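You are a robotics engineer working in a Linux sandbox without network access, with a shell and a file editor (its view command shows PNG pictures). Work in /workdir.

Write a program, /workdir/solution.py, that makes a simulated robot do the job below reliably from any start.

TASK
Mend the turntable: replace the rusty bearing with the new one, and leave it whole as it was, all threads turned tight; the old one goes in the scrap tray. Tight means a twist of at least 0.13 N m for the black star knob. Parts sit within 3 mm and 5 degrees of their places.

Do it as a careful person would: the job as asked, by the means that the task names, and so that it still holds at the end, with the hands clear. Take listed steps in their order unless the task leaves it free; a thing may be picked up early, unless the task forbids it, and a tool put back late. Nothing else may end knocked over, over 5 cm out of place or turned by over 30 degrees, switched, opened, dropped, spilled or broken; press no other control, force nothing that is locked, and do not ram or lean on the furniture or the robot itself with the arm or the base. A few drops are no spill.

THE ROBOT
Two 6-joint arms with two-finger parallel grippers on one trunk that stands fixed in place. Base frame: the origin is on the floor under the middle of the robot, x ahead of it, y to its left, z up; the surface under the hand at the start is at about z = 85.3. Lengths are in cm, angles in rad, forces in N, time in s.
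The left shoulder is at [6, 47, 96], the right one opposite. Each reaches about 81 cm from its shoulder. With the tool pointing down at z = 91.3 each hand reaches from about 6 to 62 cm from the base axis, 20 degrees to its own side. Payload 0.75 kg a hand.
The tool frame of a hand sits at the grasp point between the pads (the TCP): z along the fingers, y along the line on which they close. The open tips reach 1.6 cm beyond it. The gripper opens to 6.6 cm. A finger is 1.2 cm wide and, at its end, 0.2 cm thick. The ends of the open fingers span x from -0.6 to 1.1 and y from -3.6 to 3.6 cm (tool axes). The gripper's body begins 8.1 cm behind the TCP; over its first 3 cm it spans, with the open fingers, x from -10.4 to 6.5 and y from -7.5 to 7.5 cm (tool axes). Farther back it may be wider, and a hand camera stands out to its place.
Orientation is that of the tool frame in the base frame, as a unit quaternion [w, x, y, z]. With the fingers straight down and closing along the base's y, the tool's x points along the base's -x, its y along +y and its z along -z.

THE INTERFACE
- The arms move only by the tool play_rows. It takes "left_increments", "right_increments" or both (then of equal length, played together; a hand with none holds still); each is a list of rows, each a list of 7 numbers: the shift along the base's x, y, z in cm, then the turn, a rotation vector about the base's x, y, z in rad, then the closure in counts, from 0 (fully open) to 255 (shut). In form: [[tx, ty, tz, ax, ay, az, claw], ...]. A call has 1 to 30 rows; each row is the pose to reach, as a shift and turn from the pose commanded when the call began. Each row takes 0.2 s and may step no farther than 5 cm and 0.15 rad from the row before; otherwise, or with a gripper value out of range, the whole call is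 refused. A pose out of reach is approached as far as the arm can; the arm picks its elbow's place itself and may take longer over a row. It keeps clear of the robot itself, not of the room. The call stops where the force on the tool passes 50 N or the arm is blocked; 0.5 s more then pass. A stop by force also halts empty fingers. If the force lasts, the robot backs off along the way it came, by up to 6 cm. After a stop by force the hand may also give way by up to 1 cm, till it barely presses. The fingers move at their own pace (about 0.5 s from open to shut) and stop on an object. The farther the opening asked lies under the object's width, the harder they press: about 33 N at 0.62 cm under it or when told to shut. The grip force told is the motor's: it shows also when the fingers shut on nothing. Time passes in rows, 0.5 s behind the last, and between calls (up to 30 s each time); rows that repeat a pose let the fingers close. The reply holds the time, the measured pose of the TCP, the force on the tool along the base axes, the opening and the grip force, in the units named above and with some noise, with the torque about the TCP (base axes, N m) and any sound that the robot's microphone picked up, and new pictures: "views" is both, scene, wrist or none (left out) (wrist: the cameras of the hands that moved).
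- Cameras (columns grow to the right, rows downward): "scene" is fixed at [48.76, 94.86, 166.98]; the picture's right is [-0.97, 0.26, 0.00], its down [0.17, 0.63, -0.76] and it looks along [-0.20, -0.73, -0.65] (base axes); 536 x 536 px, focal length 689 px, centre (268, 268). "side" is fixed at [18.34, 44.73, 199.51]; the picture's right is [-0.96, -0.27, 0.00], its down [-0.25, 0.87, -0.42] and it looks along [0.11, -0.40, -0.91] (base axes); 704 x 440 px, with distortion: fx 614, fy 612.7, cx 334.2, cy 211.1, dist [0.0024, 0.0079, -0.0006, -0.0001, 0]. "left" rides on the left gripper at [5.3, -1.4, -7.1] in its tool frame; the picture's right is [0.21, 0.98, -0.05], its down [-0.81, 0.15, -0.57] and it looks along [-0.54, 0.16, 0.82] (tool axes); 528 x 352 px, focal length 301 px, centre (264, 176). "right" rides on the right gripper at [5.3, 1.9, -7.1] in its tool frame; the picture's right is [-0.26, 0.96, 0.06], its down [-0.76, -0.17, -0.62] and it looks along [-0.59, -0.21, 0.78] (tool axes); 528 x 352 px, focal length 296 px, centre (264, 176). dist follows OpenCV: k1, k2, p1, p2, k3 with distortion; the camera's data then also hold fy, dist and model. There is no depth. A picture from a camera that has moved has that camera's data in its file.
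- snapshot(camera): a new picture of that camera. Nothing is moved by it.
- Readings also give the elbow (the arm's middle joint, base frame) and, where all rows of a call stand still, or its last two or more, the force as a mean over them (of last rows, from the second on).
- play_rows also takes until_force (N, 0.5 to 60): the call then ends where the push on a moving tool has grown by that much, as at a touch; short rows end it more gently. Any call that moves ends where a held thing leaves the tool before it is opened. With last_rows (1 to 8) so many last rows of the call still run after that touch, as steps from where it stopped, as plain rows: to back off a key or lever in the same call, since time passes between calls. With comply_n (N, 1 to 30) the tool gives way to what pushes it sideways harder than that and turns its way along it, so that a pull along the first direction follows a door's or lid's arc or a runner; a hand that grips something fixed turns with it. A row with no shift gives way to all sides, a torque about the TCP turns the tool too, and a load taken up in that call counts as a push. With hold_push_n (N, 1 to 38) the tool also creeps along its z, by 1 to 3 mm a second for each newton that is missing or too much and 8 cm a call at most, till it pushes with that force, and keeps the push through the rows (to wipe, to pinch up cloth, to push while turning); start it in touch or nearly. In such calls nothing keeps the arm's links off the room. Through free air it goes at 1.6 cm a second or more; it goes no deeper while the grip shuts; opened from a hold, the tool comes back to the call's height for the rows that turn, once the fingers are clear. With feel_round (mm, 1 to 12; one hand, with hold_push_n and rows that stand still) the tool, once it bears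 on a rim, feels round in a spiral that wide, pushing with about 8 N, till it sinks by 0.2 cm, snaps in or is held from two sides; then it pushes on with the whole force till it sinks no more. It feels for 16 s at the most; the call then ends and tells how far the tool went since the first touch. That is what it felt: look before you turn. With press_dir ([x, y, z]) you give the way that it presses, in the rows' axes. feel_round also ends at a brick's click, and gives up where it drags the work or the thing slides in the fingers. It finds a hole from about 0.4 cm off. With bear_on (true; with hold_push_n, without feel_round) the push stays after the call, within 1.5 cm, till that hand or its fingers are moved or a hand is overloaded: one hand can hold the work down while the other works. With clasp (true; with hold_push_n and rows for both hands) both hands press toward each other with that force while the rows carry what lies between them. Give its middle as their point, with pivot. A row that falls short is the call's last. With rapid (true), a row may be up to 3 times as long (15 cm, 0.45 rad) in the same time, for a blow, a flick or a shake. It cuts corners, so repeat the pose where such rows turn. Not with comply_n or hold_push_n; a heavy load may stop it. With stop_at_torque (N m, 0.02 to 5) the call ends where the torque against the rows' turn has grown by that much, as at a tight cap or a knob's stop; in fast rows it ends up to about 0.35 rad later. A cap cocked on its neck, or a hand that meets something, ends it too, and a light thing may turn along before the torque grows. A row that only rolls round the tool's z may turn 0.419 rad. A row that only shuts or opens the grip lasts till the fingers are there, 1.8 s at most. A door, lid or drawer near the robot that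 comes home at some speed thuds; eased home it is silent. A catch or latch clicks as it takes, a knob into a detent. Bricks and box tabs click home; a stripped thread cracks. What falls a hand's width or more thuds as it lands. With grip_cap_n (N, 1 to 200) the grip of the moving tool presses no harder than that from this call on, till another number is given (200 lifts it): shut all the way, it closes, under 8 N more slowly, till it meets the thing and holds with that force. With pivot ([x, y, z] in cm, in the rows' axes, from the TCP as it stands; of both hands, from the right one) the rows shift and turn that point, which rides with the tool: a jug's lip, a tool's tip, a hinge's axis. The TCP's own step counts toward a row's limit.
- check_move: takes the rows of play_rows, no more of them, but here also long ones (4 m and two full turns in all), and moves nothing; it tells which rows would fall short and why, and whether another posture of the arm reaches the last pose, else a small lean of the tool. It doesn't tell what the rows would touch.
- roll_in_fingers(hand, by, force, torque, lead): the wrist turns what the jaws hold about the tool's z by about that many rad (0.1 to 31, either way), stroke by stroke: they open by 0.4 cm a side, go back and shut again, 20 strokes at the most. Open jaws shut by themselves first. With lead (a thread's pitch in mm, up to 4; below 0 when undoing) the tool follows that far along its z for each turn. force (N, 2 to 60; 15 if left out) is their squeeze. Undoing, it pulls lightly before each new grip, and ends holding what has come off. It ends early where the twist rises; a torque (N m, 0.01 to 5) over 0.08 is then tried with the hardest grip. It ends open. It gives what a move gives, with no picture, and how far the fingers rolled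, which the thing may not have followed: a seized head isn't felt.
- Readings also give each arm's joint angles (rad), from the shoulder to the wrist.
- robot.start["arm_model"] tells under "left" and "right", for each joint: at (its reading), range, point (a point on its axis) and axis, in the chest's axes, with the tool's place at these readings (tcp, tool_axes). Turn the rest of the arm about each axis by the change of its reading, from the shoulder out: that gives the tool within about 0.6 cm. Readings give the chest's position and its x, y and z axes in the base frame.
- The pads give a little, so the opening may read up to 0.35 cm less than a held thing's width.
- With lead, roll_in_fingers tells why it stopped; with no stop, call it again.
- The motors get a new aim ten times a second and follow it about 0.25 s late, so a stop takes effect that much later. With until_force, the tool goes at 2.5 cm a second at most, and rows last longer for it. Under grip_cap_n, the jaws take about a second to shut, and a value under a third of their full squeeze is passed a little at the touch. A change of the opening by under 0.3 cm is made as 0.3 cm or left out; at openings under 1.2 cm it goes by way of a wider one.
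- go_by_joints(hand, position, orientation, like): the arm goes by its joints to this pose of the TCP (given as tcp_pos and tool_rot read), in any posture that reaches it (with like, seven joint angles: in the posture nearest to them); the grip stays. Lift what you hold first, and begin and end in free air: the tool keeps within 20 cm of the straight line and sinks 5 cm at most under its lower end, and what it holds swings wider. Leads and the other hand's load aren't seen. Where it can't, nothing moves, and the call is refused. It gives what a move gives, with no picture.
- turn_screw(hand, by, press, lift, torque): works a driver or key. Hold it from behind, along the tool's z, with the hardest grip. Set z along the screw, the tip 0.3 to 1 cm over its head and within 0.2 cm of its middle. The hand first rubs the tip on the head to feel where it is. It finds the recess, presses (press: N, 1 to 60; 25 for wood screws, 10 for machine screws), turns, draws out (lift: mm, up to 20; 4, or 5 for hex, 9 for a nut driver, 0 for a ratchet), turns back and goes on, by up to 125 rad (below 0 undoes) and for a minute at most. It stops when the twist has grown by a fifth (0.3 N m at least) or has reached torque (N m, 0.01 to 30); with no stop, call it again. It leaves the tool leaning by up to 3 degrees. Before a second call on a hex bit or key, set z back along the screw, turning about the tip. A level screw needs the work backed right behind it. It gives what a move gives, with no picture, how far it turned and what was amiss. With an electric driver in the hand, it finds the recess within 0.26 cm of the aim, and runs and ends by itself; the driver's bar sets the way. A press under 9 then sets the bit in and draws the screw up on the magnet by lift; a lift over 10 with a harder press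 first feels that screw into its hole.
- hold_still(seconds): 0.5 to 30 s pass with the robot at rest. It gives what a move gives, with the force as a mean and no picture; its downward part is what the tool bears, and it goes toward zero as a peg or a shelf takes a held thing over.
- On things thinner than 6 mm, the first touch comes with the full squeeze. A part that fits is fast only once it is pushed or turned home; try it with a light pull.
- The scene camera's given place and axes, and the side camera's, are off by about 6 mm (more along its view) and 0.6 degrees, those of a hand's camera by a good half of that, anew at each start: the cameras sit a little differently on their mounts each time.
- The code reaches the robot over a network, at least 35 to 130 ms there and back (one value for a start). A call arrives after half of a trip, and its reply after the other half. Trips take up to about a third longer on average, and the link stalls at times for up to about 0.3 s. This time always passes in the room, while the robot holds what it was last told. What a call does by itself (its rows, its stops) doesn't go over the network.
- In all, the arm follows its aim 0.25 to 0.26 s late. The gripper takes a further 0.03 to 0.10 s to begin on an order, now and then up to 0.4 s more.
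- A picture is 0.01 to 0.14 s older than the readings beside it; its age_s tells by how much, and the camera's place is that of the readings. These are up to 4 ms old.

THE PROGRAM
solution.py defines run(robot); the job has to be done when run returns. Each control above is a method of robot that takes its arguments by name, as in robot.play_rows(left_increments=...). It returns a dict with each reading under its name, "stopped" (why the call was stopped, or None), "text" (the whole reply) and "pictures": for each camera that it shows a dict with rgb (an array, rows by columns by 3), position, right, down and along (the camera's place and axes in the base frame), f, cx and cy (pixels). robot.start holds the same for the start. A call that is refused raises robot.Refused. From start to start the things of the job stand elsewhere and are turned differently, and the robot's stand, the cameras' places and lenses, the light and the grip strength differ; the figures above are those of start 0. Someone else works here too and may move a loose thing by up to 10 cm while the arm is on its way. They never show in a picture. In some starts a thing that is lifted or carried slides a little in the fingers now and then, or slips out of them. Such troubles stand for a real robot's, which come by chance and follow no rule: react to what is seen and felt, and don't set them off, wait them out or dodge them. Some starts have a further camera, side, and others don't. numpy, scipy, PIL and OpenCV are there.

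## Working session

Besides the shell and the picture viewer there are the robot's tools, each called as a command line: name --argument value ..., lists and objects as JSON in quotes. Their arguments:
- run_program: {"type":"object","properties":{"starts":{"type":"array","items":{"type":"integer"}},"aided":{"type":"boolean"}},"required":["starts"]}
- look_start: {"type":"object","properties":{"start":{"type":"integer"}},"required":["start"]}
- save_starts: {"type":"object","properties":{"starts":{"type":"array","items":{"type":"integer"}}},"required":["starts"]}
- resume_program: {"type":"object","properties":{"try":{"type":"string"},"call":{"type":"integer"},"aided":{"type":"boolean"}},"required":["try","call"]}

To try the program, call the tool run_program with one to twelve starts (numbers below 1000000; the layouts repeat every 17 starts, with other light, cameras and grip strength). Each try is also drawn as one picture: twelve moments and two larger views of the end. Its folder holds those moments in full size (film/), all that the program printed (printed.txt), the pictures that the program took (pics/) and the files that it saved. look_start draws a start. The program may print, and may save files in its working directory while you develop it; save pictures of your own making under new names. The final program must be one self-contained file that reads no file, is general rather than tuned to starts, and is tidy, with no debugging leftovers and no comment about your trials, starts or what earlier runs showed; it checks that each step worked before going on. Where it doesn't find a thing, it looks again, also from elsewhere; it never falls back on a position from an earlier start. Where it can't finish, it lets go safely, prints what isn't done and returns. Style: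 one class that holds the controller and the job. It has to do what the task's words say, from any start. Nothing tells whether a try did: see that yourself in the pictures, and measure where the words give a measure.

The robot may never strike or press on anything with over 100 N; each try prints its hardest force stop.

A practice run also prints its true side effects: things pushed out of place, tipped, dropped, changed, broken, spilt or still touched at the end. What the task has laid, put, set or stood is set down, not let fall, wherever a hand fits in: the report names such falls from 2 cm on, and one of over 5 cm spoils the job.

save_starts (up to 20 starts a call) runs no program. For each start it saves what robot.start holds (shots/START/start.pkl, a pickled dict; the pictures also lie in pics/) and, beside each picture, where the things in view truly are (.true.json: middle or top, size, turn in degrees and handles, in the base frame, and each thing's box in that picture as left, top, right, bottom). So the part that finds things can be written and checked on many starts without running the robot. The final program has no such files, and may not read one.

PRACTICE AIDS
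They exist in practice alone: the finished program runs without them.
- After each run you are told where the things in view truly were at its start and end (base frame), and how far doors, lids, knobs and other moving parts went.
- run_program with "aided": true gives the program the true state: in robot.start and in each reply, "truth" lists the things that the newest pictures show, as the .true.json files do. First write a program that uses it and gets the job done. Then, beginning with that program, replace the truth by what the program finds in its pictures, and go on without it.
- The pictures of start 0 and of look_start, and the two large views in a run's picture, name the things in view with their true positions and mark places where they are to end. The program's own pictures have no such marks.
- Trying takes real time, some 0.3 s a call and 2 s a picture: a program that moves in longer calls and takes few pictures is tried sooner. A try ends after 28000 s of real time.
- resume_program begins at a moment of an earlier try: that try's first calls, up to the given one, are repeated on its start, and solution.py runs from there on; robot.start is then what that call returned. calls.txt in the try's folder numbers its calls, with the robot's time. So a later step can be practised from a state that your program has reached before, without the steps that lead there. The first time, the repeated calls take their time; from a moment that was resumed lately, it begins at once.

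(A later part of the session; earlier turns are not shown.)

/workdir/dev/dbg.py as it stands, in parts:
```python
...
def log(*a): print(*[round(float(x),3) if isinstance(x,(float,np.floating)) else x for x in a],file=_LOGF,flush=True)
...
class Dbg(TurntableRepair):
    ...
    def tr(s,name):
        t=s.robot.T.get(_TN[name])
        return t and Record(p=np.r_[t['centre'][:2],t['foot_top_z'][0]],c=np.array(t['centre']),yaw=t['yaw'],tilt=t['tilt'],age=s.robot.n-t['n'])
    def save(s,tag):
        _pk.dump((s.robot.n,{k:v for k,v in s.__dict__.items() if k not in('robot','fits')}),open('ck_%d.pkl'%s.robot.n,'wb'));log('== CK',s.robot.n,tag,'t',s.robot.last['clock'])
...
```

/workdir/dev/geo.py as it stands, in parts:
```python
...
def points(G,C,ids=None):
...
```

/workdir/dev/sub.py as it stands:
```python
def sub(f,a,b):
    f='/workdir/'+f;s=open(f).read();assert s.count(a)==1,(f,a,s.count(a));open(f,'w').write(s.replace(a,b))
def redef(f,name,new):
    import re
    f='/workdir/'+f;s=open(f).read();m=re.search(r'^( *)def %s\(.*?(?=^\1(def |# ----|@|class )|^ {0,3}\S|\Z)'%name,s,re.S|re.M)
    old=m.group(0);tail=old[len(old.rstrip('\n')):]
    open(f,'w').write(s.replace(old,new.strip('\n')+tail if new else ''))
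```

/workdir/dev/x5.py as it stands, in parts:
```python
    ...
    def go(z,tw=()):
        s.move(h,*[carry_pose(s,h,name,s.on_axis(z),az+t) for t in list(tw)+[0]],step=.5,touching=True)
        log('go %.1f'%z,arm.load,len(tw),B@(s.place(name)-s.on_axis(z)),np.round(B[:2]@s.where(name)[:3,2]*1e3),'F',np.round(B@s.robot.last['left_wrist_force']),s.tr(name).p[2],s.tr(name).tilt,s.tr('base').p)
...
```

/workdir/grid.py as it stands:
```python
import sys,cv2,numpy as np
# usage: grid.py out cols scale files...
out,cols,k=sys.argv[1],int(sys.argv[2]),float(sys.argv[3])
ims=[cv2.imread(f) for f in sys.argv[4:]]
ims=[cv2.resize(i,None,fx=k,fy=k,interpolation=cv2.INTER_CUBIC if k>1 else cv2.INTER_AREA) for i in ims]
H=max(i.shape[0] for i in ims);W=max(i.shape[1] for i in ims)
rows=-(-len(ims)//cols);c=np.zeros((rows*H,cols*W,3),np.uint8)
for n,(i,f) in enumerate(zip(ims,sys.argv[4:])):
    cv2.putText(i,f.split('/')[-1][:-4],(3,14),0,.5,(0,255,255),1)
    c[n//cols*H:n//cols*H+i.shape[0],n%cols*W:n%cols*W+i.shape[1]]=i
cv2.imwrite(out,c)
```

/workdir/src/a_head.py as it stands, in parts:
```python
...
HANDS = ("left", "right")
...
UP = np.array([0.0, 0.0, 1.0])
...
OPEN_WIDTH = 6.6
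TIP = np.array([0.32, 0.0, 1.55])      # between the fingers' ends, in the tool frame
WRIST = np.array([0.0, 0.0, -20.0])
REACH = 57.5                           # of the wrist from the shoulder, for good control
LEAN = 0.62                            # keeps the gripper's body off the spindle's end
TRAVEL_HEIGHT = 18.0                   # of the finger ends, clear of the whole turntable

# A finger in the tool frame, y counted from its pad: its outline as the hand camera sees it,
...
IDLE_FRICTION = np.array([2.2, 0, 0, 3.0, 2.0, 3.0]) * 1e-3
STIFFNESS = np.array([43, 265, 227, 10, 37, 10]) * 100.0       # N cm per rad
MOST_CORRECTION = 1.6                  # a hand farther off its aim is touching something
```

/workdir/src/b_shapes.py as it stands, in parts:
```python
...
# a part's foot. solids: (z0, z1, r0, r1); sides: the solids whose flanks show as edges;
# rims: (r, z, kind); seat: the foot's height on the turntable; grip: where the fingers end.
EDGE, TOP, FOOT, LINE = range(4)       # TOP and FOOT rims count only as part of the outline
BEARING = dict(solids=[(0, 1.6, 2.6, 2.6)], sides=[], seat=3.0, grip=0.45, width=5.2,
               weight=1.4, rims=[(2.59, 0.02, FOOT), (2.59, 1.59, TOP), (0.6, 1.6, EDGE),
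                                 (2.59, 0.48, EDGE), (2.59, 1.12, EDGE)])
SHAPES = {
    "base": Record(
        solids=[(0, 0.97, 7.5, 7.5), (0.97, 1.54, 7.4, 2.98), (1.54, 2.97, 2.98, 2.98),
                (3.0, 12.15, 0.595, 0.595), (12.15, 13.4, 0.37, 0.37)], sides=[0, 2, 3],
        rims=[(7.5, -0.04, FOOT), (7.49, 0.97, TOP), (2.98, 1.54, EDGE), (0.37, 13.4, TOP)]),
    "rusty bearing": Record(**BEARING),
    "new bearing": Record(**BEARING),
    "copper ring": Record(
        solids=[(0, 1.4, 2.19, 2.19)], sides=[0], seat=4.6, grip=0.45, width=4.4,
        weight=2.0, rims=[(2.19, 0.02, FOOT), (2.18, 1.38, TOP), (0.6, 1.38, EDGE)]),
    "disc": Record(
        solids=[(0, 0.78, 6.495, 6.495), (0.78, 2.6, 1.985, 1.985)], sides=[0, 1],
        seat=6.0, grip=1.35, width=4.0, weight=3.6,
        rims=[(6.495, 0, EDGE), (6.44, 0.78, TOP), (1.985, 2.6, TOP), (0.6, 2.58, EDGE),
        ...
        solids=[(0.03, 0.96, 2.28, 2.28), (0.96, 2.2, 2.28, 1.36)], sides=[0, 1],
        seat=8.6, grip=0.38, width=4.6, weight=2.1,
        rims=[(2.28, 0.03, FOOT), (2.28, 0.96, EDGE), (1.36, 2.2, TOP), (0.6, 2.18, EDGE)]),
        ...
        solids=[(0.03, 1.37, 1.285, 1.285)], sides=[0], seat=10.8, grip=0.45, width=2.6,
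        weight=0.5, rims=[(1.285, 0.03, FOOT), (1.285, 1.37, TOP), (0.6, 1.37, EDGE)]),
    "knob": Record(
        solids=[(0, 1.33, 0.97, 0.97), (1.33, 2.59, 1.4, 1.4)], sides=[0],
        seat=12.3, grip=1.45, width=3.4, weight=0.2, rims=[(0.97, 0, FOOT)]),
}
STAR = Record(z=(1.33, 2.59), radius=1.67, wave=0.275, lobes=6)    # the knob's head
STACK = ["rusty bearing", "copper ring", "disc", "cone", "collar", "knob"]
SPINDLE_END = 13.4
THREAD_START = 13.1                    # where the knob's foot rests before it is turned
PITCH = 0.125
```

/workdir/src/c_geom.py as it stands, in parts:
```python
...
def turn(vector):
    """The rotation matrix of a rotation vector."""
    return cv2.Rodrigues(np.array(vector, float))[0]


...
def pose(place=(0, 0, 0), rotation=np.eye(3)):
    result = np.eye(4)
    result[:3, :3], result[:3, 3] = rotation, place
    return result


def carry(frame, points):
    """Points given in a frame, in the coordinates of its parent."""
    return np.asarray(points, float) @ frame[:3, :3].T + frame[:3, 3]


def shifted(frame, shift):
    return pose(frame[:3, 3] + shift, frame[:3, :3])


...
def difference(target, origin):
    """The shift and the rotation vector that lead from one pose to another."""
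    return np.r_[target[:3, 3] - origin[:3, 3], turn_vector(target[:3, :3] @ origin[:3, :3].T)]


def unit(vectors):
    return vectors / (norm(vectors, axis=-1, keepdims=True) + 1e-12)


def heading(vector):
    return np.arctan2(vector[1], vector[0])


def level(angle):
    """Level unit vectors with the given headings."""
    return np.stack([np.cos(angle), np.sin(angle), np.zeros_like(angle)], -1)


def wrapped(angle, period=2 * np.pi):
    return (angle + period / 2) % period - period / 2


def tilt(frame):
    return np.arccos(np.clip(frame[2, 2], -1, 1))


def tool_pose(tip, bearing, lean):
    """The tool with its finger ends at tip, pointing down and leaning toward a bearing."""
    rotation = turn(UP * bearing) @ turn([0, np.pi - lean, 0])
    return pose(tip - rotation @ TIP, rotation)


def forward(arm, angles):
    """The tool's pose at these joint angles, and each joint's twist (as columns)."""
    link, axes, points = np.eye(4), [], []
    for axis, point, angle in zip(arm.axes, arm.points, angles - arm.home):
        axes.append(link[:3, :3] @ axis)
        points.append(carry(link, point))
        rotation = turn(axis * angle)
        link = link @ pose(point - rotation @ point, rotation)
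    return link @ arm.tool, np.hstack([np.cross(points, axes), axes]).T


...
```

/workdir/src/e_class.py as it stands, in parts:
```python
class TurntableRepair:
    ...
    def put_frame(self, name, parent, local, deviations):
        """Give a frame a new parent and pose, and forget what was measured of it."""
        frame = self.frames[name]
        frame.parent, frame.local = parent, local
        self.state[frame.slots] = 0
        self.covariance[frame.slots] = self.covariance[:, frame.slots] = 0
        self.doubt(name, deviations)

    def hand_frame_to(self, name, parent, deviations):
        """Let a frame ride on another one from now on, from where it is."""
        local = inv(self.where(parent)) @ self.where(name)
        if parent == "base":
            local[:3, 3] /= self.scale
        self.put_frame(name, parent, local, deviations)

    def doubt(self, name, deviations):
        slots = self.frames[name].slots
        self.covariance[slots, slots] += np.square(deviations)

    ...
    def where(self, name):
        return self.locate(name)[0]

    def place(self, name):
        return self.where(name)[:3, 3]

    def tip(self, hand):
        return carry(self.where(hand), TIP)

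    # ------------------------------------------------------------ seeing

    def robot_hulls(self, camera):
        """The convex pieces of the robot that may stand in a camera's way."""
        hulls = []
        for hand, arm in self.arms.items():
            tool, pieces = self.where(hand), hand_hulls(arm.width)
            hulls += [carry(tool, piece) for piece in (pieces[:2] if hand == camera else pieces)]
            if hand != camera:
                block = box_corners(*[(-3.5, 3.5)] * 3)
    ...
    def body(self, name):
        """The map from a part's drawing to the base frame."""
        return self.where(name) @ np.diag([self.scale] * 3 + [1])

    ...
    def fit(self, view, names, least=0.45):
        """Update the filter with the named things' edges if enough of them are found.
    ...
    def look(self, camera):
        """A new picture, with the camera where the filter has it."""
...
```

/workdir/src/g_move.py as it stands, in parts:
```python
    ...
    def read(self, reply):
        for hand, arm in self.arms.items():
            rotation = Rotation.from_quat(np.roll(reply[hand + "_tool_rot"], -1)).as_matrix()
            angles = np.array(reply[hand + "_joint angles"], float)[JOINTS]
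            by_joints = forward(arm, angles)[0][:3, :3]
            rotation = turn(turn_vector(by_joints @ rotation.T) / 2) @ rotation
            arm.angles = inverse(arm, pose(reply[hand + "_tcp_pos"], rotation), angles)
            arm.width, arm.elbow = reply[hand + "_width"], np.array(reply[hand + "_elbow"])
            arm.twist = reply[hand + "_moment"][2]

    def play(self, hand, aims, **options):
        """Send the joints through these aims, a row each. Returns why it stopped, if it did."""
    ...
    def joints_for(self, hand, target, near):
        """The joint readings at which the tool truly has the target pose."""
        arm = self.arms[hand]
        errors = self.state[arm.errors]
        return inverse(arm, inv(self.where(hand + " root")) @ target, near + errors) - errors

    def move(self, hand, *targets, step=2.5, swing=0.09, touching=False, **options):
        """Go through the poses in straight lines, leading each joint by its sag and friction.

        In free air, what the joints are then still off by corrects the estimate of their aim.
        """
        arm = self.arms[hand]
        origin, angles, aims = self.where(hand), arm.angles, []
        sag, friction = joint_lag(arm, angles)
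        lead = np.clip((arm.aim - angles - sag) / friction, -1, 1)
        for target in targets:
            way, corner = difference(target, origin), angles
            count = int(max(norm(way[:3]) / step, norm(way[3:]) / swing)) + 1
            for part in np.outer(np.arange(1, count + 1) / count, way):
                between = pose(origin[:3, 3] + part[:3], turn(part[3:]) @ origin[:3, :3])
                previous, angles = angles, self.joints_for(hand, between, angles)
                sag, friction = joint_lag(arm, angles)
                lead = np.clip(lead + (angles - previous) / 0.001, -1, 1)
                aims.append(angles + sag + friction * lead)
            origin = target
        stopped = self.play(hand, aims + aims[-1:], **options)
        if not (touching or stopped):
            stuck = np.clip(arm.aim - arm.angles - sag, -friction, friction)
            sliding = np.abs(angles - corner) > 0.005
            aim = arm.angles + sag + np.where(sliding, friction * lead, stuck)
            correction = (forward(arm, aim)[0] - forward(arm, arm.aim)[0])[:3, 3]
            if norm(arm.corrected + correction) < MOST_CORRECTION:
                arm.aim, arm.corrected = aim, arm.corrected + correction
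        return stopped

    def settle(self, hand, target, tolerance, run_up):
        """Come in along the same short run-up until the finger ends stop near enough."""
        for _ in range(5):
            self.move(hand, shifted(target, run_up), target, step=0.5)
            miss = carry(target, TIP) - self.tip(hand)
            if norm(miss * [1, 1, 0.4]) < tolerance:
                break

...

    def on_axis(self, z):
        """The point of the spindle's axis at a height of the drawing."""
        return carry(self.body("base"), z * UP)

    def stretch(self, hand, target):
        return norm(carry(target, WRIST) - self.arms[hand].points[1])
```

```bash
cd /workdir && python3 grid.py v/a.png 3 0.5 runs/010_start0/o/{024,026,032,034,048,050,056,058,062}.jpg; grep -v " fit" runs/013_start0/dbg.txt | cut -c1-170 | head -30
```

```text
grip 5.24 32.7 [-0.06 -0.02 -0.07] [-3. -2.  1.]
go 3.4 1.5 2 [-0.02 -0.01 -0.37] [4. 3.] F [13.  1. -6.] 88.5 0 [45.3  7.  85.3]
go 3.5 1.5 2 [-0.   -0.03 -0.35] [ 1. -3.] F [11.  1. -4.] 88.5 0 [45.3  7.  85.3]
go 3.3 3 0 [-0.   -0.03 -0.16] [ 2. -3.] F [ 4.  1. -7.] 88.5 0 [45.3  7.  85.3]
go 3.3 5 0 [ 0.   -0.03 -0.15] [ 1. -2.] F [ 9. -0. -8.] 88.5 0 [45.3  7.  85.3]
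go 3.3 7 0 [ 0.01 -0.04 -0.16] [ 1. -1.] F [  4.   1. -11.] 88.5 0 [45.3  7.  85.3]
go 3.3 9 0 [ 0.01 -0.04 -0.17] [1. 0.] F [ -0.  -0. -14.] 88.5 0 [45.3  7.  85.3]
go 3.3 11 0 [ 0.02 -0.04 -0.16] [1. 1.] F [ -1.  -0. -15.] 88.5 0 [45.3  7.  85.3]
go 3.3 13 0 [ 0.12 -0.04 -0.15] [-8. -2.] F [  6.   0. -17.] 88.5 0 [45.3  6.9 85.3]
go 3.3 15 0 [ 0.23 -0.04 -0.07] [-11.  -1.] F [ -4.  -0. -22.] 88.6 1 [45.4  6.8 85.3]
go 3.3 17 0 [ 0.34 -0.05 -0.08] [-19.  -1.] F [ -3.  -1. -25.] 88.6 1 [45.5  6.7 85.3]
go 3.4 19 0 [ 0.46 -0.03  0.01] [-22.  -1.] F [ -5.   1. -26.] 88.8 1 [45.6  6.7 85.3]
go 3.9 19 0 [ 0.59 -0.01 -0.38] [-25.  -3.] F [  3.  -1. -26.] 88.9 1 [45.7  6.6 85.3]
go 4.1 19 0 [ 0.63 -0.01 -0.43] [-26.  -2.] F [  2.  -0. -27.] 89.0 1 [45.7  6.6 85.3]
go 4.1 19 0 [ 0.71 -0.   -0.39] [-28.  -2.] F [  4.   0. -27.] 89.2 1 [45.8  6.5 85.3]
go 4.3 19 0 [ 0.8   0.05 -0.45] [-31.  -3.] F [  6.   0. -28.] 89.2 1 [45.8  6.5 85.3]
go 4.3 19 2 [1.1  0.07 0.73] [-47.  -3.] F [ 13.   1. -13.] 90.5 1 [46.   6.3 85.3]
go 5.5 19 2 [1.14 0.05 0.57] [-44.  -4.] F [ 16.   1. -13.] 91.6 0 [46.   6.2 85.3]
go 6.1 1.5 0 [0.54 0.01 0.04] [-19.  -2.] F [23.  0. -7.] 91.6 0 [45.7  6.5 85.3]
go 5.7 1.5 0 [0.54 0.01 0.42] [-22.  -0.] F [21. -0. -3.] 91.6 0 [45.7  6.5 85.3]
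go 5.7 1.5 2 [ 0.46 -0.04  0.45] [-18.  -0.] F [16. -0. -0.] 91.6 0 [45.6  6.6 85.3]
open namespace(p=array([45.5,  6.6, 91.6]), c=array([45.5,  6.6, 92.5]), yaw=-90.0, tilt=0, age=0)
```

View /workdir/v/a.png

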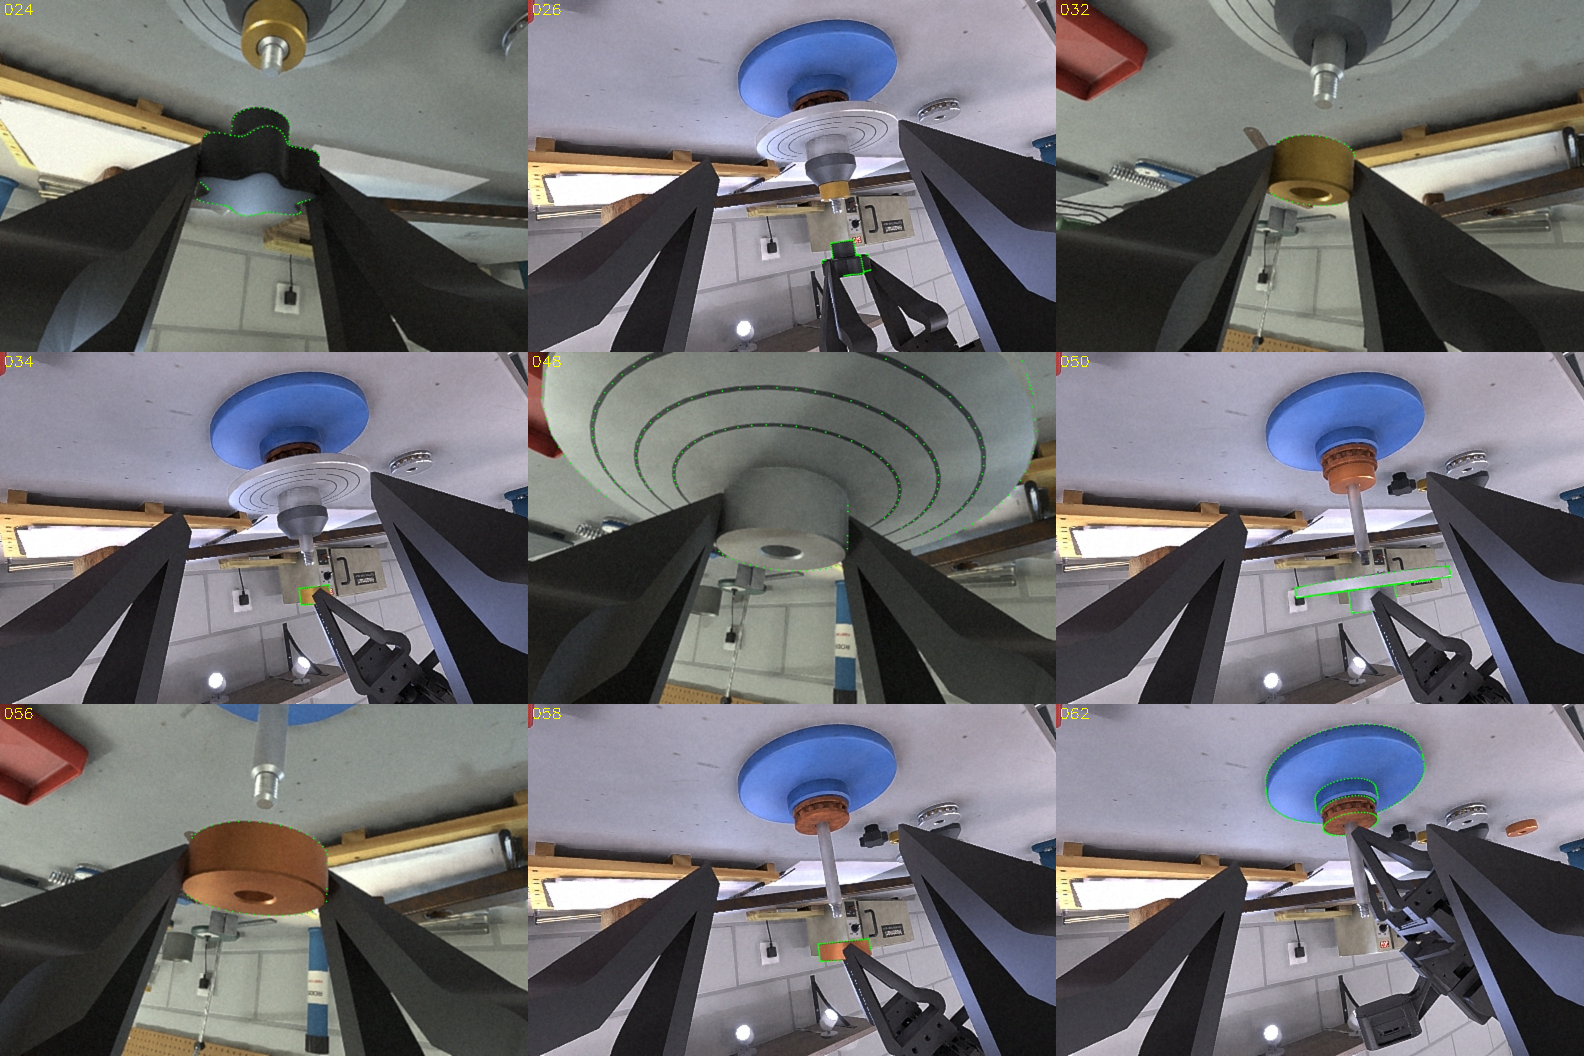

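```bash
cd /workdir && python3 - <<'E'
exec(open('dev/sub.py').read())
sub('src/a_head.py','[43, 265, 227, 10, 37, 10]','[43, 205, 400, 10, 55, 10]')
sub('src/a_head.py','''LEAN = 0.62                            # keeps the gripper's body off the spindle's end
TRAVEL_HEIGHT = 18.0                   # of the finger ends, clear of the whole turntable
''','''HIGH_WAY, LOW_WAY = 17.5, 6.5          # the finger ends' height over the turntable, and elsewhere
''')
sub('src/b_shapes.py','''rims: (r, z, kind); seat: the foot's height on the turntable; grip: where the fingers end.
''','''rims: (r, z, kind); seat: the foot's height on the turntable; grip: where the fingers end;
# lean: how far the gripper has to lean to keep its body off the spindle's end.
''')
sub('src/b_shapes.py','''               weight=1.4, rims=[(2.59, 0.02, FOOT), (2.59, 1.59, TOP), (0.6, 1.6, EDGE),
                                 (2.59, 0.48, EDGE), (2.59, 1.12, EDGE)])''','''               weight=1.4, lean=0.62,
               rims=[(2.59, 0.02, FOOT), (2.59, 1.59, TOP), (0.6, 1.6, EDGE),
                     (2.59, 0.48, EDGE), (2.59, 1.12, EDGE)])''')
sub('src/b_shapes.py','weight=2.0,','weight=2.0, lean=0.5,')
sub('src/b_shapes.py','weight=3.6,','weight=3.6, lean=0.42,')
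sub('src/b_shapes.py','weight=2.1,','weight=2.1, lean=0.42,')
sub('src/b_shapes.py','weight=0.5,','weight=0.5, lean=0.42,')
sub('src/b_shapes.py','weight=0.2,','weight=0.2, lean=0.2,')
sub('src/b_shapes.py','''"knob"]


SPINDLE''','''"knob"]
SPINDLE''')
sub('src/b_shapes.py','''PITCH = 0.125
''','''PITCH = 0.125


class Trouble(Exception):
    """A step has not worked out."""


''')
sub('src/e_class.py','''    # ------------------------------------------------------------ seeing
''','''    def on_axis(self, z):
        """The point of the spindle's axis at a height of the drawing."""
        return carry(self.body("base"), z * UP)

    def height_of(self, name):
        """The height of a part's foot in the turntable's drawing."""
        return carry(inv(self.body("base")), self.place(name))[2]

    def off_axis(self, point):
        return norm((point - self.place("base"))[..., :2], axis=-1)

    def riding_on(self, parent):
        return [name for name in self.known if self.frames[name].parent == parent]

    def on_spindle(self, name):
        return self.off_axis(self.place(name)) < 1.5 and self.height_of(name) < SPINDLE_END

    # ------------------------------------------------------------ seeing
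''')
s=open('src/g_move.py').read()
s=s[:s.index('    def settle(')]+'''    def settle(self, hand, target, tolerance):
        """Come down along the same short run-up until the finger ends stop near enough."""
        run_up = 0.8 * UP + 0.3 * level(self.bearing_from(hand, target[:3, 3]) + np.pi / 2)
        for attempt in range(6):
            self.move(hand, shifted(target, run_up), target, step=0.6)
            miss = carry(target, TIP) - self.tip(hand)
            if miss[2] < -0.6:
                raise Trouble("something is in the way of the fingers")
            if norm(miss * [1, 1, 0.5]) < tolerance * (1 + attempt / 4):
                break

    def travel(self, hand, target):
        """Go up, across and down to a pose: high near the turntable and low away from it."""
        origin, shoulder = self.where(hand), self.arms[hand].points[1]
        way, stations = difference(target, origin), []
        for share in np.linspace(0, 1, int(norm(way[:2]) / 5.5) + 2):
            station = pose(origin[:3, 3] + share * way[:3], turn(share * way[3:]) @ origin[:3, :3])
            tip = carry(station, TIP)
            nearest = self.off_axis(np.linspace(shoulder, tip, 30)).min()
            height = self.on_axis(np.interp(nearest, [15, 22], [HIGH_WAY, LOW_WAY]))[2]
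            stations.append(shifted(station, UP * max(height - tip[2], 0)))
        self.move(hand, *stations, target, step=3.0, swing=0.12)

    def set_fingers(self, hand, width):
        arm = self.arms[hand]
        arm.claw = int(np.clip(255 * (1 - width / OPEN_WIDTH), 0, 255))
        self.play(hand, [arm.aim])

    def bearing_from(self, hand, point):
        return heading(point - self.arms[hand].points[1])

    def bearing_of(self, hand):
        """The bearing toward which a hand leans."""
        return wrapped(heading(self.where(hand)[:3, 1]) - np.pi / 2)

    def stretch(self, hand, target):
        return norm(carry(target, WRIST) - self.arms[hand].points[1])

    def lean_for(self, hand, tip, bearing, least):
        """The least lean with which the finger ends reach a point."""
        for lean in np.arange(least, 0.95, 0.02):
            if self.stretch(hand, tool_pose(tip, bearing, lean)) < REACH:
                return lean
        raise Trouble("a place is out of the %s hand's reach" % hand)

'''
s=s.replace('''        if not (touching or stopped):
''','''        for name in self.riding_on(hand):
            if "left the tool" in (stopped or "") or arm.width < 0.6 * SHAPES[name].width:
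                self.known.remove(name)
                raise Trouble("the %s has slipped out of the fingers" % name)
        if stopped and not touching:
            raise Trouble(stopped)
        if not touching:
''').replace('arm.twist = reply[hand + "_moment"][2]','arm.twist = np.dot(reply[hand + "_moment"], rotation[:, 2]) / rotation[2, 2]')
open('src/g_move.py','w').write(s)
E
cat > src/k_hold.py <<'E'
    # ------------------------------------------------------------ handling parts

    def carry_pose(self, hand, name, place, bearing):
        """The tool's pose that holds a part upright with its foot at a place."""
        tool, part = self.where(hand), self.where(name)
        rotation = turn(unit(np.cross(part[:3, 2], UP)) * tilt(part)) @ tool[:3, :3]
        rotation = turn(UP * (bearing + np.pi / 2 - heading(rotation[:, 1]))) @ rotation
        return pose(place - rotation @ (inv(tool) @ part)[:3, 3], rotation)

    def grip_pose(self, name, bearing, lean):
        return tool_pose(self.place(name) + UP * SHAPES[name].grip * self.scale, bearing, lean)

    def close_on(self, hand, name):
        """Shut the fingers and check that the part is between them."""
        arm, shape = self.arms[hand], SHAPES[name]
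        self.set_fingers(hand, 0)
        if abs(arm.width + 0.15 - shape.width * self.scale) > 0.35:
            self.set_fingers(hand, OPEN_WIDTH)
            raise Trouble("the fingers did not get hold of the " + name)
        self.hand_frame_to(name, hand, [0.1, 0.1, 0.1, 0.01, 0.03, 0.01])
        arm.load = shape.weight * self.scale ** 3

    def release(self, hand, name, parent, width=OPEN_WIDTH):
        """Open the fingers on a part that the bench or the spindle bears, and rise from it."""
        spin = turn(UP * heading(self.where(name)[:3, 0]))
        if parent == "base":
            local, doubts = pose(UP * self.height_of(name), spin), [0.02, 0.02, 0.15, 0, 0, 0.05]
        else:
            local, doubts = pose(self.place(name) * [1, 1, 0], spin), [0.3, 0.3, 0.01, 0, 0, 0.05]
        self.put_frame(name, parent, local, doubts)
        self.arms[hand].load = 0.0
        self.move(hand, self.where(hand), touching=True)
        self.set_fingers(hand, width)
        self.move(hand, shifted(self.where(hand), 3 * UP), step=1.0)

    def grasp_on_spindle(self, name):
        bearing = self.bearing_from("left", self.place("base"))
        lean = self.lean_for("left", self.on_axis(HIGH_WAY), bearing, SHAPES[name].lean)
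        self.travel("left", shifted(self.grip_pose(name, bearing, lean), 3 * UP))
        self.see_turntable()
        self.settle("left", self.grip_pose(name, bearing, lean), 0.06)
        self.close_on("left", name)

    def slide(self, name, goal):
        """Move the held part along the spindle, wringing it to and fro where it sticks."""
        arm, weight = self.arms["left"], SHAPES[name].weight * self.scale ** 3
        bearing = self.bearing_from("left", self.place("base"))
        way = np.sign(goal - self.height_of(name))
        most = MOST_PULL * self.scale ** 3 if way > 0 else MOST_PUSH
        effort, stride, stalls = 0.0, 0.6, 0
        while way * (goal - self.height_of(name)) > 0.1:
            start, sticking = self.height_of(name), effort > 2
            end = start + way * min(stride, abs(goal - start) + 0.2)
            stations = [(0.25, WRING), (0.75, -WRING), (1, 0)] if sticking else [(1, 0)]
            arm.load = weight + way * effort
            self.move("left", *(self.carry_pose("left", name, self.on_axis(start + share * (end - start)),
                                                bearing + angle) for share, angle in stations),
                      step=0.6, touching=True)
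            lag = way * (end - self.height_of(name))
            effort = np.clip(effort + 5 * min(lag, 0.6), 0, most)
            stride = min(2 * stride, 1.8) if lag < 0.3 and effort < 2 else 0.6
            stalls = stalls + 1 if way * (self.height_of(name) - start) < 0.08 else 0
            if sticking:
                self.see_turntable(["right"])
            if stalls > 8:
                raise Trouble("the %s is stuck on the spindle" % name)
        arm.load = weight

    def pick_up(self, hand, name, lean):
        """Take a part from the bench."""
        bearing = self.bearing_from(hand, self.place(name))
        self.travel(hand, shifted(self.grip_pose(name, bearing, lean), 6 * UP - 4 * level(bearing)))
        self.see_on_bench(hand, name)
        self.move(hand, shifted(self.grip_pose(name, bearing, lean), 2.8 * UP))
        self.see_on_bench(hand, name)
        self.settle(hand, self.grip_pose(name, bearing, lean), 0.1)
        self.close_on(hand, name)
        self.move(hand, shifted(self.where(hand), 1.5 * UP), step=0.6)

    def set_down(self, hand, name, spot, bearing, width=OPEN_WIDTH):
        """Lower the held part onto a spot till it is borne, and let go."""
        self.travel(hand, self.carry_pose(hand, name, spot + 3.5 * UP, bearing))
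        self.see_held(hand, name, [hand])
        self.move(hand, self.carry_pose(hand, name, spot + 0.6 * UP, bearing), step=0.8)
        self.move(hand, self.carry_pose(hand, name, spot - 0.5 * UP, bearing), step=0.3,
                  touching=True)
        self.release(hand, name, "bench", width)

    def hold_over_spindle(self, name, bearing):
        """Bring the held part's hole just over the spindle's end."""
        self.travel("left", self.carry_pose("left", name, self.on_axis(SPINDLE_END + 1.5), bearing))
        self.see_held("left", name, HANDS)
        for _ in range(4):
            over = self.on_axis(SPINDLE_END + 0.4)
            self.settle("left", self.carry_pose("left", name, over, bearing), 0.05)
            self.see_held("left", name, HANDS)
            if self.off_axis(self.place(name)) < 0.09 and tilt(self.where(name)) < 0.02:
                break

    def put_on_spindle(self, name):
        bearing = self.bearing_from("left", self.place("base"))
        self.hold_over_spindle(name, bearing)
        inside = self.on_axis(SPINDLE_END - 0.9)
        self.move("left", self.carry_pose("left", name, inside, bearing), step=0.3, touching=True)
        if self.height_of(name) > SPINDLE_END - 0.4:
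            raise Trouble("the %s did not go onto the spindle" % name)

E
cat >> src/a_head.py <<'E'
MOST_PULL, MOST_PUSH = 11.0, 25.0      # N along the spindle; a harder pull would lift the base
WRING = 0.35                           # the turn to either side that frees a tight part

E
cat > src/i_watch.py <<'E'
    # ------------------------------------------------------------ keeping track

    def see_turntable(self, cameras=HANDS):
        self.doubt("base", [0.15, 0.15, 0, 0, 0, 0])
        for camera in cameras:
            view = self.look(camera)
            self.fit(view, ["base"] + self.riding_on("base"))

    def see_on_bench(self, hand, name):
        self.doubt(name, [0.4, 0.4, 0, 0, 0, 0.05])
        if not self.fit(self.look(hand), [name]):
            raise Trouble("the %s is not where it was" % name)

    def see_held(self, hand, name, cameras):
        self.doubt(name, [0.2, 0.03, 0.2, 0.01, 0.06, 0.01])
        self.doubt("base", [0.1, 0.1, 0, 0, 0, 0])
        for camera in cameras:
            view = self.look(camera)
            if len(cameras) > 1:
                self.fit(view, ["base"] + self.riding_on("base"))
            self.fit(view, [name])

E
cat > dev/x7.py <<'E'
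CK='010_start0/ck_183'
_mv=Dbg.move
def mv(s,hand,*t,**k):
    r=_mv(s,hand,*t,**k);H=s.riding_on(hand);az=s.bearing_from(hand,s.tip(hand));B=np.array([level(az),level(az+np.pi/2),UP])
    if k.get('touching') and H: n=H[0];log('T%d'%s.robot.n,n[:6],'z %.2f'%s.height_of(n),'load %.1f'%s.arms[hand].load,len(t),B@(s.tip(hand)-carry(t[-1],TIP)),np.round(B[:2]@s.where(n)[:3,2]*1e3),s.tr(n).p[2],s.tr(n).tilt,s.tr('base').p,s.tr('base').yaw)
    return r
Dbg.move=mv
def job(s):
    for a in s.arms.values(): a.load=0;a.corrected=0
    n='rusty bearing';s.grasp_on_spindle(n);s.slide(n,14);s.save('off')
    k=s.place('base');p=k+[-7,-14,0];s.travel('right',tool_pose(k+[-8,-38,16],.6,.3))
    s.set_down('left',n,p,s.bearing_from('left',p));s.save('down')
    n='new bearing';s.known.append(n);s.put_frame(n,'bench',pose(s.tr(n).p*[1,1,0]),[1,1,0,0,0,0])
    s.pick_up('left',n,.62)
    az=s.bearing_from('right',k);s.travel('right',tool_pose(k-level(az)*18+UP*13,az,.7));s.save('picked')
    s.put_on_spindle(n);s.slide(n,3.0);s.release('left',n,'base');s.see_turntable();s.save('seated')
E
python3 build.py dev/dbg.py dev/x7.py
```

```text
949 lines
```

resume_program --try "010_start0" --call 183 --aided true

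```text
start 0: the program ran to its end; ended at 602 s after 125 calls; force stops 0; side effects: the hand isn't clear of tt bearing; picture: runs/015_start0/film.png
truly, at the start (base frame, cm): turntable base middle [45.3, 7.0, 92.3], turned -89.0 degrees; new bearing middle [42.5, 28.9, 86.1], turned -52.0 degrees; aluminium turntable disc middle [45.3, 7.0, 92.9], turned -89.0 degrees; centring cone middle [45.3, 7.0, 95.4], turned -89.0 degrees; brass collar middle [45.3, 7.0, 97.3], turned -89.0 degrees; black star knob middle [45.3, 7.0, 99.7], turned 1.0 degrees; scrap top [41.7, -21.0, 85.6], turned -91.0 degrees; scrap tray middle [41.7, -21.0, 86.6], turned -91.0 degrees
truly, at the end (base frame, cm): turntable base middle [44.2, 8.1, 92.3], turned -93.0 degrees; new bearing middle [44.1, 8.1, 89.5], turned -61.0 degrees; copper earth ring middle [40.2, 45.9, 86.0], turned -45.0 degrees; aluminium turntable disc middle [53.0, 49.0, 86.6], turned -42.0 degrees; centring cone middle [45.2, 38.0, 86.4], turned -56.0 degrees; brass collar middle [50.2, 31.0, 86.0], turned -63.0 degrees; black star knob middle [50.3, 23.9, 86.7], turned 153.0 degrees; rusty bearing middle [37.4, -5.9, 86.1], turned -103.0 degrees; scrap top [41.7, -21.0, 85.6], turned -91.0 degrees; scrap tray middle [41.7, -21.0, 86.6], turned -91.0 degrees; pen cap middle [71.9, 17.2, 89.6], turned 88.0 degrees; first bench drawer middle [44.9, 31.8, 71.3], slid to 0.0 (shut 0.0, open 36.0); second bench drawer middle [46.0, -17.6, 71.3], slid to 0.0 (shut 0.0, open 36.0); fineliner pen middle [77.1, 17.8, 89.4], turned 87.0 degrees; part-used welding rod middle [77.3, 28.3, 85.5], turned -166.0 degrees; short pencil middle [78.2, 26.8, 85.6], turned -168.0 degrees
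truly, parts that move: first bench drawer slides from 0 (shut) to 360 (open) mm: 0 at the start, 0 to 0 on the way, 0 at the end; second bench drawer slides from 0 (shut) to 360 (open) mm: 0 at the start, 0 to 0 on the way, 0 at the end; blue leg of the angle gauge turns from 0 (shut) to 180 (open) degrees: 0 at the start, 0 to 0 on the way, 0 at the end
```

```bash
cd /workdir && cut -c1-150 runs/015_start0/dbg.txt | grep -v "fit.*right base " | head -90
```

```text
 fit 61 @185 left base+rusty  0.673 [45.4   6.43 88.45] d [0.02 0.05 0.  ] tilt 0.0 T [45.3  7.  88.4] 0 age 0
 fit 62 @186 right base+rusty  0.963 [45.41  6.42 88.45] d [ 0.01 -0.    0.  ] tilt 0.0 T [45.3  7.  88.4] 0 age 0
T192 rusty  z 2.99 load 1.6 1 [-0.1  -0.01 -0.64] [11.  1.] 88.4 0 [45.2  7.  85.3] -89.0
T193 rusty  z 3.15 load 4.6 3 [-0.09 -0.01 -0.46] [ 9. -4.] 88.6 0 [45.2  7.  85.3] -89.0
T195 rusty  z 3.43 load 6.8 3 [-0.02  0.02 -0.34] [ 1. -4.] 88.8 0 [45.1  7.1 85.3] -89.0
T197 rusty  z 3.73 load 8.4 3 [-0.03  0.04 -0.31] [-2.  0.] 89.2 0 [45.1  7.1 85.3] -89.0
T199 rusty  z 4.16 load 9.9 3 [-0.01  0.04 -0.18] [ 0. -6.] 89.6 0 [45.   7.2 85.3] -89.0
T201 rusty  z 4.60 load 10.8 3 [-0.01  0.04 -0.17] [-4. -3.] 90.1 0 [45.   7.2 85.3] -89.0
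T203 rusty  z 5.11 load 11.6 3 [-0.03  0.06 -0.09] [-6. -2.] 90.6 0 [44.9  7.3 85.3] -89.0
T205 rusty  z 5.67 load 12.0 3 [-0.01  0.04 -0.04] [-7. -2.] 91.2 0 [44.8  7.4 85.3] -90.0
T207 rusty  z 6.20 load 12.2 3 [-0.03  0.05 -0.07] [-4. -6.] 91.7 1 [44.8  7.5 85.3] -90.0
T209 rusty  z 6.84 load 12.5 3 [0.   0.06 0.04] [-8. -3.] 92.3 0 [44.7  7.5 85.3] -90.0
T211 rusty  z 7.39 load 12.3 3 [-0.    0.03 -0.06] [-4. -3.] 92.9 1 [44.6  7.6 85.3] -91.0
T213 rusty  z 7.97 load 12.6 3 [-0.    0.07 -0.02] [-8. -6.] 93.5 1 [44.5  7.6 85.3] -91.0
T215 rusty  z 8.62 load 12.7 3 [0.   0.11 0.05] [-7. -2.] 94.2 1 [44.5  7.7 85.3] -91.0
T217 rusty  z 9.20 load 12.5 3 [ 0.01  0.08 -0.01] [-7. -6.] 94.8 1 [44.4  7.8 85.3] -91.0
T219 rusty  z 9.83 load 12.5 3 [0.03 0.08 0.03] [-9. -5.] 95.4 1 [44.4  7.8 85.3] -91.0
T221 rusty  z 10.40 load 12.4 3 [-0.01  0.16 -0.03] [-7. -7.] 96.0 1 [44.3  8.  85.3] -92.0
T223 rusty  z 10.99 load 12.6 3 [ 0.01  0.19 -0.01] [ -6. -10.] 96.6 1 [44.3  8.1 85.3] -92.0
T225 rusty  z 11.60 load 12.6 3 [ 0.02 -0.02  0.  ] [-9. -4.] 97.3 1 [44.2  8.1 85.3] -93.0
T227 rusty  z 14.24 load 12.6 3 [0.52 0.05 2.13] [-62.  -7.] 99.9 2 [44.2  8.1 85.3] -93.0
== CK 228 off t 459.8
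 fit 81 @231 left rusty  0.854 [37.1  -6.55 88.38] d [-0.11  0.11 -0.43] tilt 5.6 T [37.1 -6.1 88. ] 5 age 0
T233 rusty  z 0.11 load 1.6 1 [ 0.16 -0.03  0.62] [-15.   5.] 85.2 1 [44.2  8.1 85.3] -93.0
== CK 236 down t 473.5
 fit 82 @238 left new be 0.629 [42.7  28.47 85.28] d [ 0.2  -0.43 -0.01] tilt 0.0 T [42.5 28.9 85.3] 0 age 0
 fit 83 @240 left new be 0.664 [42.77 28.46 85.26] d [ 0.07 -0.01 -0.02] tilt 0.0 T [42.5 28.9 85.3] 0 age 0
== CK 245 picked t 490.4
 fit 84 @247 left base 0.857 [44.44  7.59 85.25] d [ 0.09 -0.01 -0.01] tilt 0.0 T [44.2  8.1 85.3] 0 age 0
 fit 85 @247 left new be 0.704 [ 44.31   7.33 101.  ] d [ 0.12 -0.12 -0.11] tilt 0.3 T [ 44.    7.9 101. ] 1 age 0
 fit 87 @248 right new be 0.949 [ 44.31   7.29 100.97] d [ 0.02 -0.02 -0.02] tilt 0.3 T [ 44.    7.9 100.9] 0 age 0
 fit 88 @255 left base 1.0 [44.4   7.57 85.25] d [ 0.02 -0.02 -0.  ] tilt 0.0 T [44.2  8.1 85.3] 0 age 0
 fit 89 @255 left new be 0.72 [44.48  7.67 99.36] d [ 0.   -0.01  0.02] tilt 0.2 T [44.2  8.3 99.4] 1 age 0
 fit 91 @256 right new be 0.809 [44.45  7.68 99.39] d [-0.02  0.02  0.05] tilt 0.2 T [44.2  8.3 99.4] 1 age 0
 fit 92 @263 left base 1.0 [44.4   7.56 85.25] d [-0.   -0.01  0.  ] tilt 0.0 T [44.2  8.1 85.3] 0 age 0
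 fit 93 @263 left new be 0.736 [44.41  7.53 99.12] d [ 0.01 -0.01 -0.01] tilt 0.5 T [44.1  8.2 99.1] 1 age 0
 fit 95 @264 right new be 0.819 [44.39  7.55 99.15] d [-0.02  0.02  0.03] tilt 0.6 T [44.1  8.2 99.1] 1 age 0
T265 new be z 12.14 load 1.6 1 [-0.   -0.12 -0.38] [8. 3.] 97.9 1 [44.2  8.1 85.3] -93.0
T266 new be z 11.93 load 1.6 1 [ 0.14 -0.05  0.41] [-7.  2.] 97.8 1 [44.2  8.1 85.3] -93.0
T267 new be z 11.83 load -0.4 1 [ 0.17 -0.03  0.52] [-11.  -0.] 97.6 1 [44.2  8.1 85.3] -93.0
T268 new be z 11.44 load -2.9 3 [ 0.08 -0.05  0.22] [-9. -7.] 97.2 1 [44.2  8.1 85.3] -93.0
T270 new be z 11.13 load -3.9 3 [ 0.1  -0.05  0.3 ] [-5. -4.] 96.9 2 [44.2  8.1 85.3] -93.0
T272 new be z 10.78 load -5.4 3 [ 0.11 -0.07  0.26] [-5. -2.] 96.5 1 [44.2  8.1 85.3] -93.0
T274 new be z 10.33 load -6.6 3 [ 0.12 -0.07  0.16] [-2. -3.] 96.1 1 [44.2  8.1 85.3] -93.0
T276 new be z 9.57 load -7.4 3 [ 0.16 -0.05 -0.17] [ 5. -4.] 95.8 0 [44.2  8.1 85.3] -93.0
T278 new be z 9.18 load -6.6 3 [ 0.16 -0.08  0.22] [-5.  0.] 95.4 1 [44.2  8.1 85.3] -93.0
T280 new be z 8.77 load -7.6 3 [ 0.14 -0.08  0.2 ] [ 1. -1.] 94.9 0 [44.2  8.1 85.3] -93.0
T282 new be z 8.27 load -8.5 3 [ 0.15 -0.09  0.11] [-0. -3.] 94.4 0 [44.2  8.1 85.3] -93.0
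T284 new be z 7.75 load -9.1 3 [ 0.16 -0.1   0.08] [5. 1.] 93.9 0 [44.2  8.1 85.3] -93.0
T286 new be z 7.24 load -9.5 3 [ 0.18 -0.1   0.1 ] [-2.  1.] 93.3 0 [44.2  8.1 85.3] -93.0
T288 new be z 6.70 load -9.9 3 [ 0.15 -0.11  0.06] [ 1. -1.] 92.7 0 [44.2  8.1 85.3] -93.0
T290 new be z 6.17 load -10.2 3 [ 0.17 -0.09  0.07] [-1. -4.] 92.2 0 [44.2  8.1 85.3] -93.0
T292 new be z 5.56 load -10.5 3 [ 0.17 -0.1  -0.02] [ 4. -2.] 91.6 0 [44.2  8.1 85.3] -93.0
T294 new be z 4.96 load -10.5 3 [ 0.16 -0.1   0.01] [ 1. -3.] 90.9 0 [44.2  8.1 85.3] -93.0
T296 new be z 4.35 load -10.5 3 [ 0.17 -0.12 -0.01] [ 5. -1.] 90.3 0 [44.2  8.1 85.3] -93.0
T298 new be z 3.77 load -10.5 3 [ 0.18 -0.12  0.02] [ 1. -2.] 89.7 0 [44.2  8.1 85.3] -93.0
T300 new be z 3.18 load -10.6 3 [ 0.19 -0.14  0.  ] [ 1. -1.] 89.1 0 [44.2  8.1 85.3] -93.0
T302 new be z 2.80 load -10.6 3 [ 0.19 -0.12  0.  ] [ 1. -1.] 88.7 0 [44.2  8.1 85.3] -93.0
 fit 114 @307 left base+new be 0.631 [44.3   7.59 88.15] d [-0.1   0.02 -0.03] tilt 0.0 T [44.1  8.1 88.7] 0 age 0
 fit 115 @308 right base+new be 0.866 [44.34  7.59 88.16] d [0.04 0.   0.01] tilt 0.0 T [44.1  8.1 88.7] 0 age 0
== CK 308 seated t 601.7
```

```bash
cd /workdir && python3 - <<'E'
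exec(open('dev/sub.py').read())
sub('src/c_geom.py','''def forward(arm, angles):''','''def between(origin, target, share):
    """A tool pose on the way along which the finger ends go straight."""
    tip = (1 - share) * carry(origin, TIP) + share * carry(target, TIP)
    rotation = turn(share * difference(target, origin)[3:]) @ origin[:3, :3]
    return pose(tip - rotation @ TIP, rotation)


def forward(arm, angles):''')
sub('src/g_move.py','''            for part in np.outer(np.arange(1, count + 1) / count, way):
                between = pose(origin[:3, 3] + part[:3], turn(part[3:]) @ origin[:3, :3])
                previous, angles = angles, self.joints_for(hand, between, angles)
''','''            for share in np.arange(1, count + 1) / count:
                previous = angles
                angles = self.joints_for(hand, between(origin, target, share), angles)
''')
sub('src/g_move.py','''        origin, shoulder = self.where(hand), self.arms[hand].points[1]
        way, stations = difference(target, origin), []
        for share in np.linspace(0, 1, int(norm(way[:2]) / 5.5) + 2):
            station = pose(origin[:3, 3] + share * way[:3], turn(share * way[3:]) @ origin[:3, :3])
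''','''        origin, shoulder, stations = self.where(hand), self.arms[hand].points[1], []
        for share in np.linspace(0, 1, int(norm(difference(target, origin)[:2]) / 5.5) + 2):
            station = between(origin, target, share)
''')
redef('src/k_hold.py','slide','''
    def slide(self, name, goal, firmness=0.0):
        """Move the held part along the spindle, wringing it to and fro where it sticks.

        On the way down it is home once it goes no farther under a push of firmness (N).
        """
        arm, weight = self.arms["left"], SHAPES[name].weight * self.scale ** 3
        bearing = self.bearing_from("left", self.place("base"))
        way = 1 if goal > SPINDLE_END else -1
        effort, stride, stalls = 0.0, 0.6, 0
        for count in range(80):
            start, sticking = self.height_of(name), effort > 2.5
            length = min(stride, max(way * (goal - start), 0) + 0.4)
            stations = [(0.25, WRING), (0.75, -WRING), (1, 0)] if sticking else [(1, 0)]
            arm.load = weight + way * effort
            self.move("left", *(self.carry_pose("left", name, self.on_axis(start + way * share * length),
                                                bearing + angle) for share, angle in stations),
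                      step=0.6, touching=True)
            height = self.height_of(name)
            gain = way * (height - start)
            stalls = stalls + 1 if gain < 0.06 else 0
            if height > goal if way > 0 else stalls and height < goal + 0.3 and effort >= firmness:
                arm.load = weight
                return
            most = np.interp(height, [11, 11.7], [MOST_PULL, MOST_PULL / 2]) * self.scale ** 3
            effort = np.clip(effort + 5 * min(length - gain, 0.6), 0, most if way > 0 else MOST_PUSH)
            stride = min(2 * stride, 1.8) if length - gain < 0.3 and effort < 2.5 else 0.7
            if sticking and count % 2:
                self.see_held("left", name, HANDS)
            if stalls > 8:
                break
        arm.load = weight
        raise Trouble("the %s is stuck on the spindle" % name)
''')
sub('src/b_shapes.py','seat=3.0, grip=0.45, width','seat=3.0, width')
sub('src/b_shapes.py','"rusty bearing": Record(**BEARING)','"rusty bearing": Record(**BEARING, grip=0.45)')
sub('src/b_shapes.py','"new bearing": Record(**BEARING)','"new bearing": Record(**BEARING, grip=0.7)')
sub('src/b_shapes.py','width=3.4,','width=3.52,')
sub('src/a_head.py','''frees a tight part
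''','''frees a tight part
STROKE = np.pi / 3                     # the turn to either side that works the knob
''')
E
cat > src/m_knob.py <<'E'
    # ------------------------------------------------------------ the knob

    def stroke_ends(self):
        """The hand's bearings at the clockwise and the other end of a stroke, and its lean."""
        middle = self.bearing_from("left", self.place("base"))
        lean = self.lean_for("left", self.on_axis(16), middle + STROKE, SHAPES["knob"].lean)
        return middle - STROKE, middle + STROKE, lean

    def knob_bearing(self, wanted):
        """The bearing nearest to the wanted one at which each finger meets two lobes."""
        spin = heading(self.where("knob")[:3, 0])
        return wanted + wrapped(spin - wanted, 2 * np.pi / STAR.lobes)

    def grasp_knob(self, wanted, lean):
        target = self.grip_pose("knob", self.knob_bearing(wanted), lean)
        self.move("left", target, swing=0.13)
        if norm(self.tip("left") - carry(target, TIP)) > 0.17:
            self.settle("left", target, 0.1)
        self.close_on("left", "knob")

    def turn_knob(self, bearing, **options):
        """Turn the held knob along its thread till the hand has this bearing."""
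        angle = wrapped(bearing - self.bearing_of("left"))
        foot = self.on_axis(self.height_of("knob") + PITCH * angle / (2 * np.pi))
        return self.move("left", self.carry_pose("left", "knob", foot, bearing), touching=True,
                         **options)

    def knob_is_loose(self):
        """Try the held knob with a light pull."""
        seated, height = self.where("left"), self.height_of("knob")
        self.move("left", shifted(seated, 0.5 * UP), touching=True)
        if self.height_of("knob") > height + 0.25:
            return True
        self.move("left", seated, touching=True)
        return False

    def open_on_knob(self):
        spin = turn(UP * heading(self.where("knob")[:3, 0]))
        self.put_frame("knob", "base", pose(UP * self.height_of("knob"), spin),
                       [0.02, 0.02, 0.08, 0, 0, 0.05])
        self.arms["left"].load = 0.0
        self.set_fingers("left", 5.6)

E
python3 - <<'E'
s=open('/workdir/dev/x7.py').read()
open('/workdir/dev/mvlog.py','w').write(s[s.index('_mv='):s.index('def job')].replace("s.tr('base').yaw)","s.tr('base').yaw,*(['tw %.2f Mz %.2f lag %.3f w %.2f'%(s.arms[hand].twist,s.robot.last['left_moment'][2],difference(t[-1],s.where(hand))[5],s.arms[hand].width),s.tr(n).yaw] if n=='knob' else []))"))
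E
cat > dev/x7.py <<'E'
CK='015_start0/ck_308'
def job(s):
    n='new bearing';s.put_frame(n,'base',pose(UP*3.15),[.02,.02,.15,0,0,0]);s.see_turntable()
    s.grasp_on_spindle(n);s.slide(n,3.0,15);s.release('left',n,'base');s.see_turntable();s.save('seated')
    for n in STACK[1:-1]:
        az=s.bearing_from('left',s.place('base'))
        s.pick_up('left',n,s.lean_for('left',s.on_axis(HIGH_WAY),az,SHAPES[n].lean))
        s.put_on_spindle(n);s.slide(n,SHAPES[n].seat);s.release('left',n,'base');s.see_turntable();s.save('seated '+n)
    n='knob';cw,ccw,lean=s.stroke_ends();h='left'
    b=s.knob_bearing(s.bearing_from(h,s.place(n)));s.travel(h,shifted(s.grip_pose(n,b,lean),3*UP));s.see_on_bench(h,n)
    s.settle(h,s.grip_pose(n,s.knob_bearing(b),lean),.1);s.close_on(h,n);s.move(h,shifted(s.where(h),1.5*UP),step=.6)
    s.hold_over_spindle(n,ccw);s.save('knob over')
    s.move(h,s.carry_pose(h,n,s.on_axis(THREAD_START-.3),ccw),step=.3,touching=True)
    s.arms[h].load=-2;s.turn_knob(cw)
    if s.knob_is_loose(): log('LOOSE');return
    for i in range(26):
        s.open_on_knob()
        if i%3==0: s.see_turntable(['left'])
        s.grasp_knob(ccw,lean)
        if s.height_of(n)<12.5: s.save('near')
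        if s.height_of(n)>12.5: s.turn_knob(cw,swing=.13)
        else:
            for b in np.linspace(ccw,cw,9)[1:]:
                s.turn_knob(b)
                if abs(s.arms[h].twist)>.8: return
E
python3 build.py dev/dbg.py dev/mvlog.py dev/x7.py
```

```text
1024 lines
```

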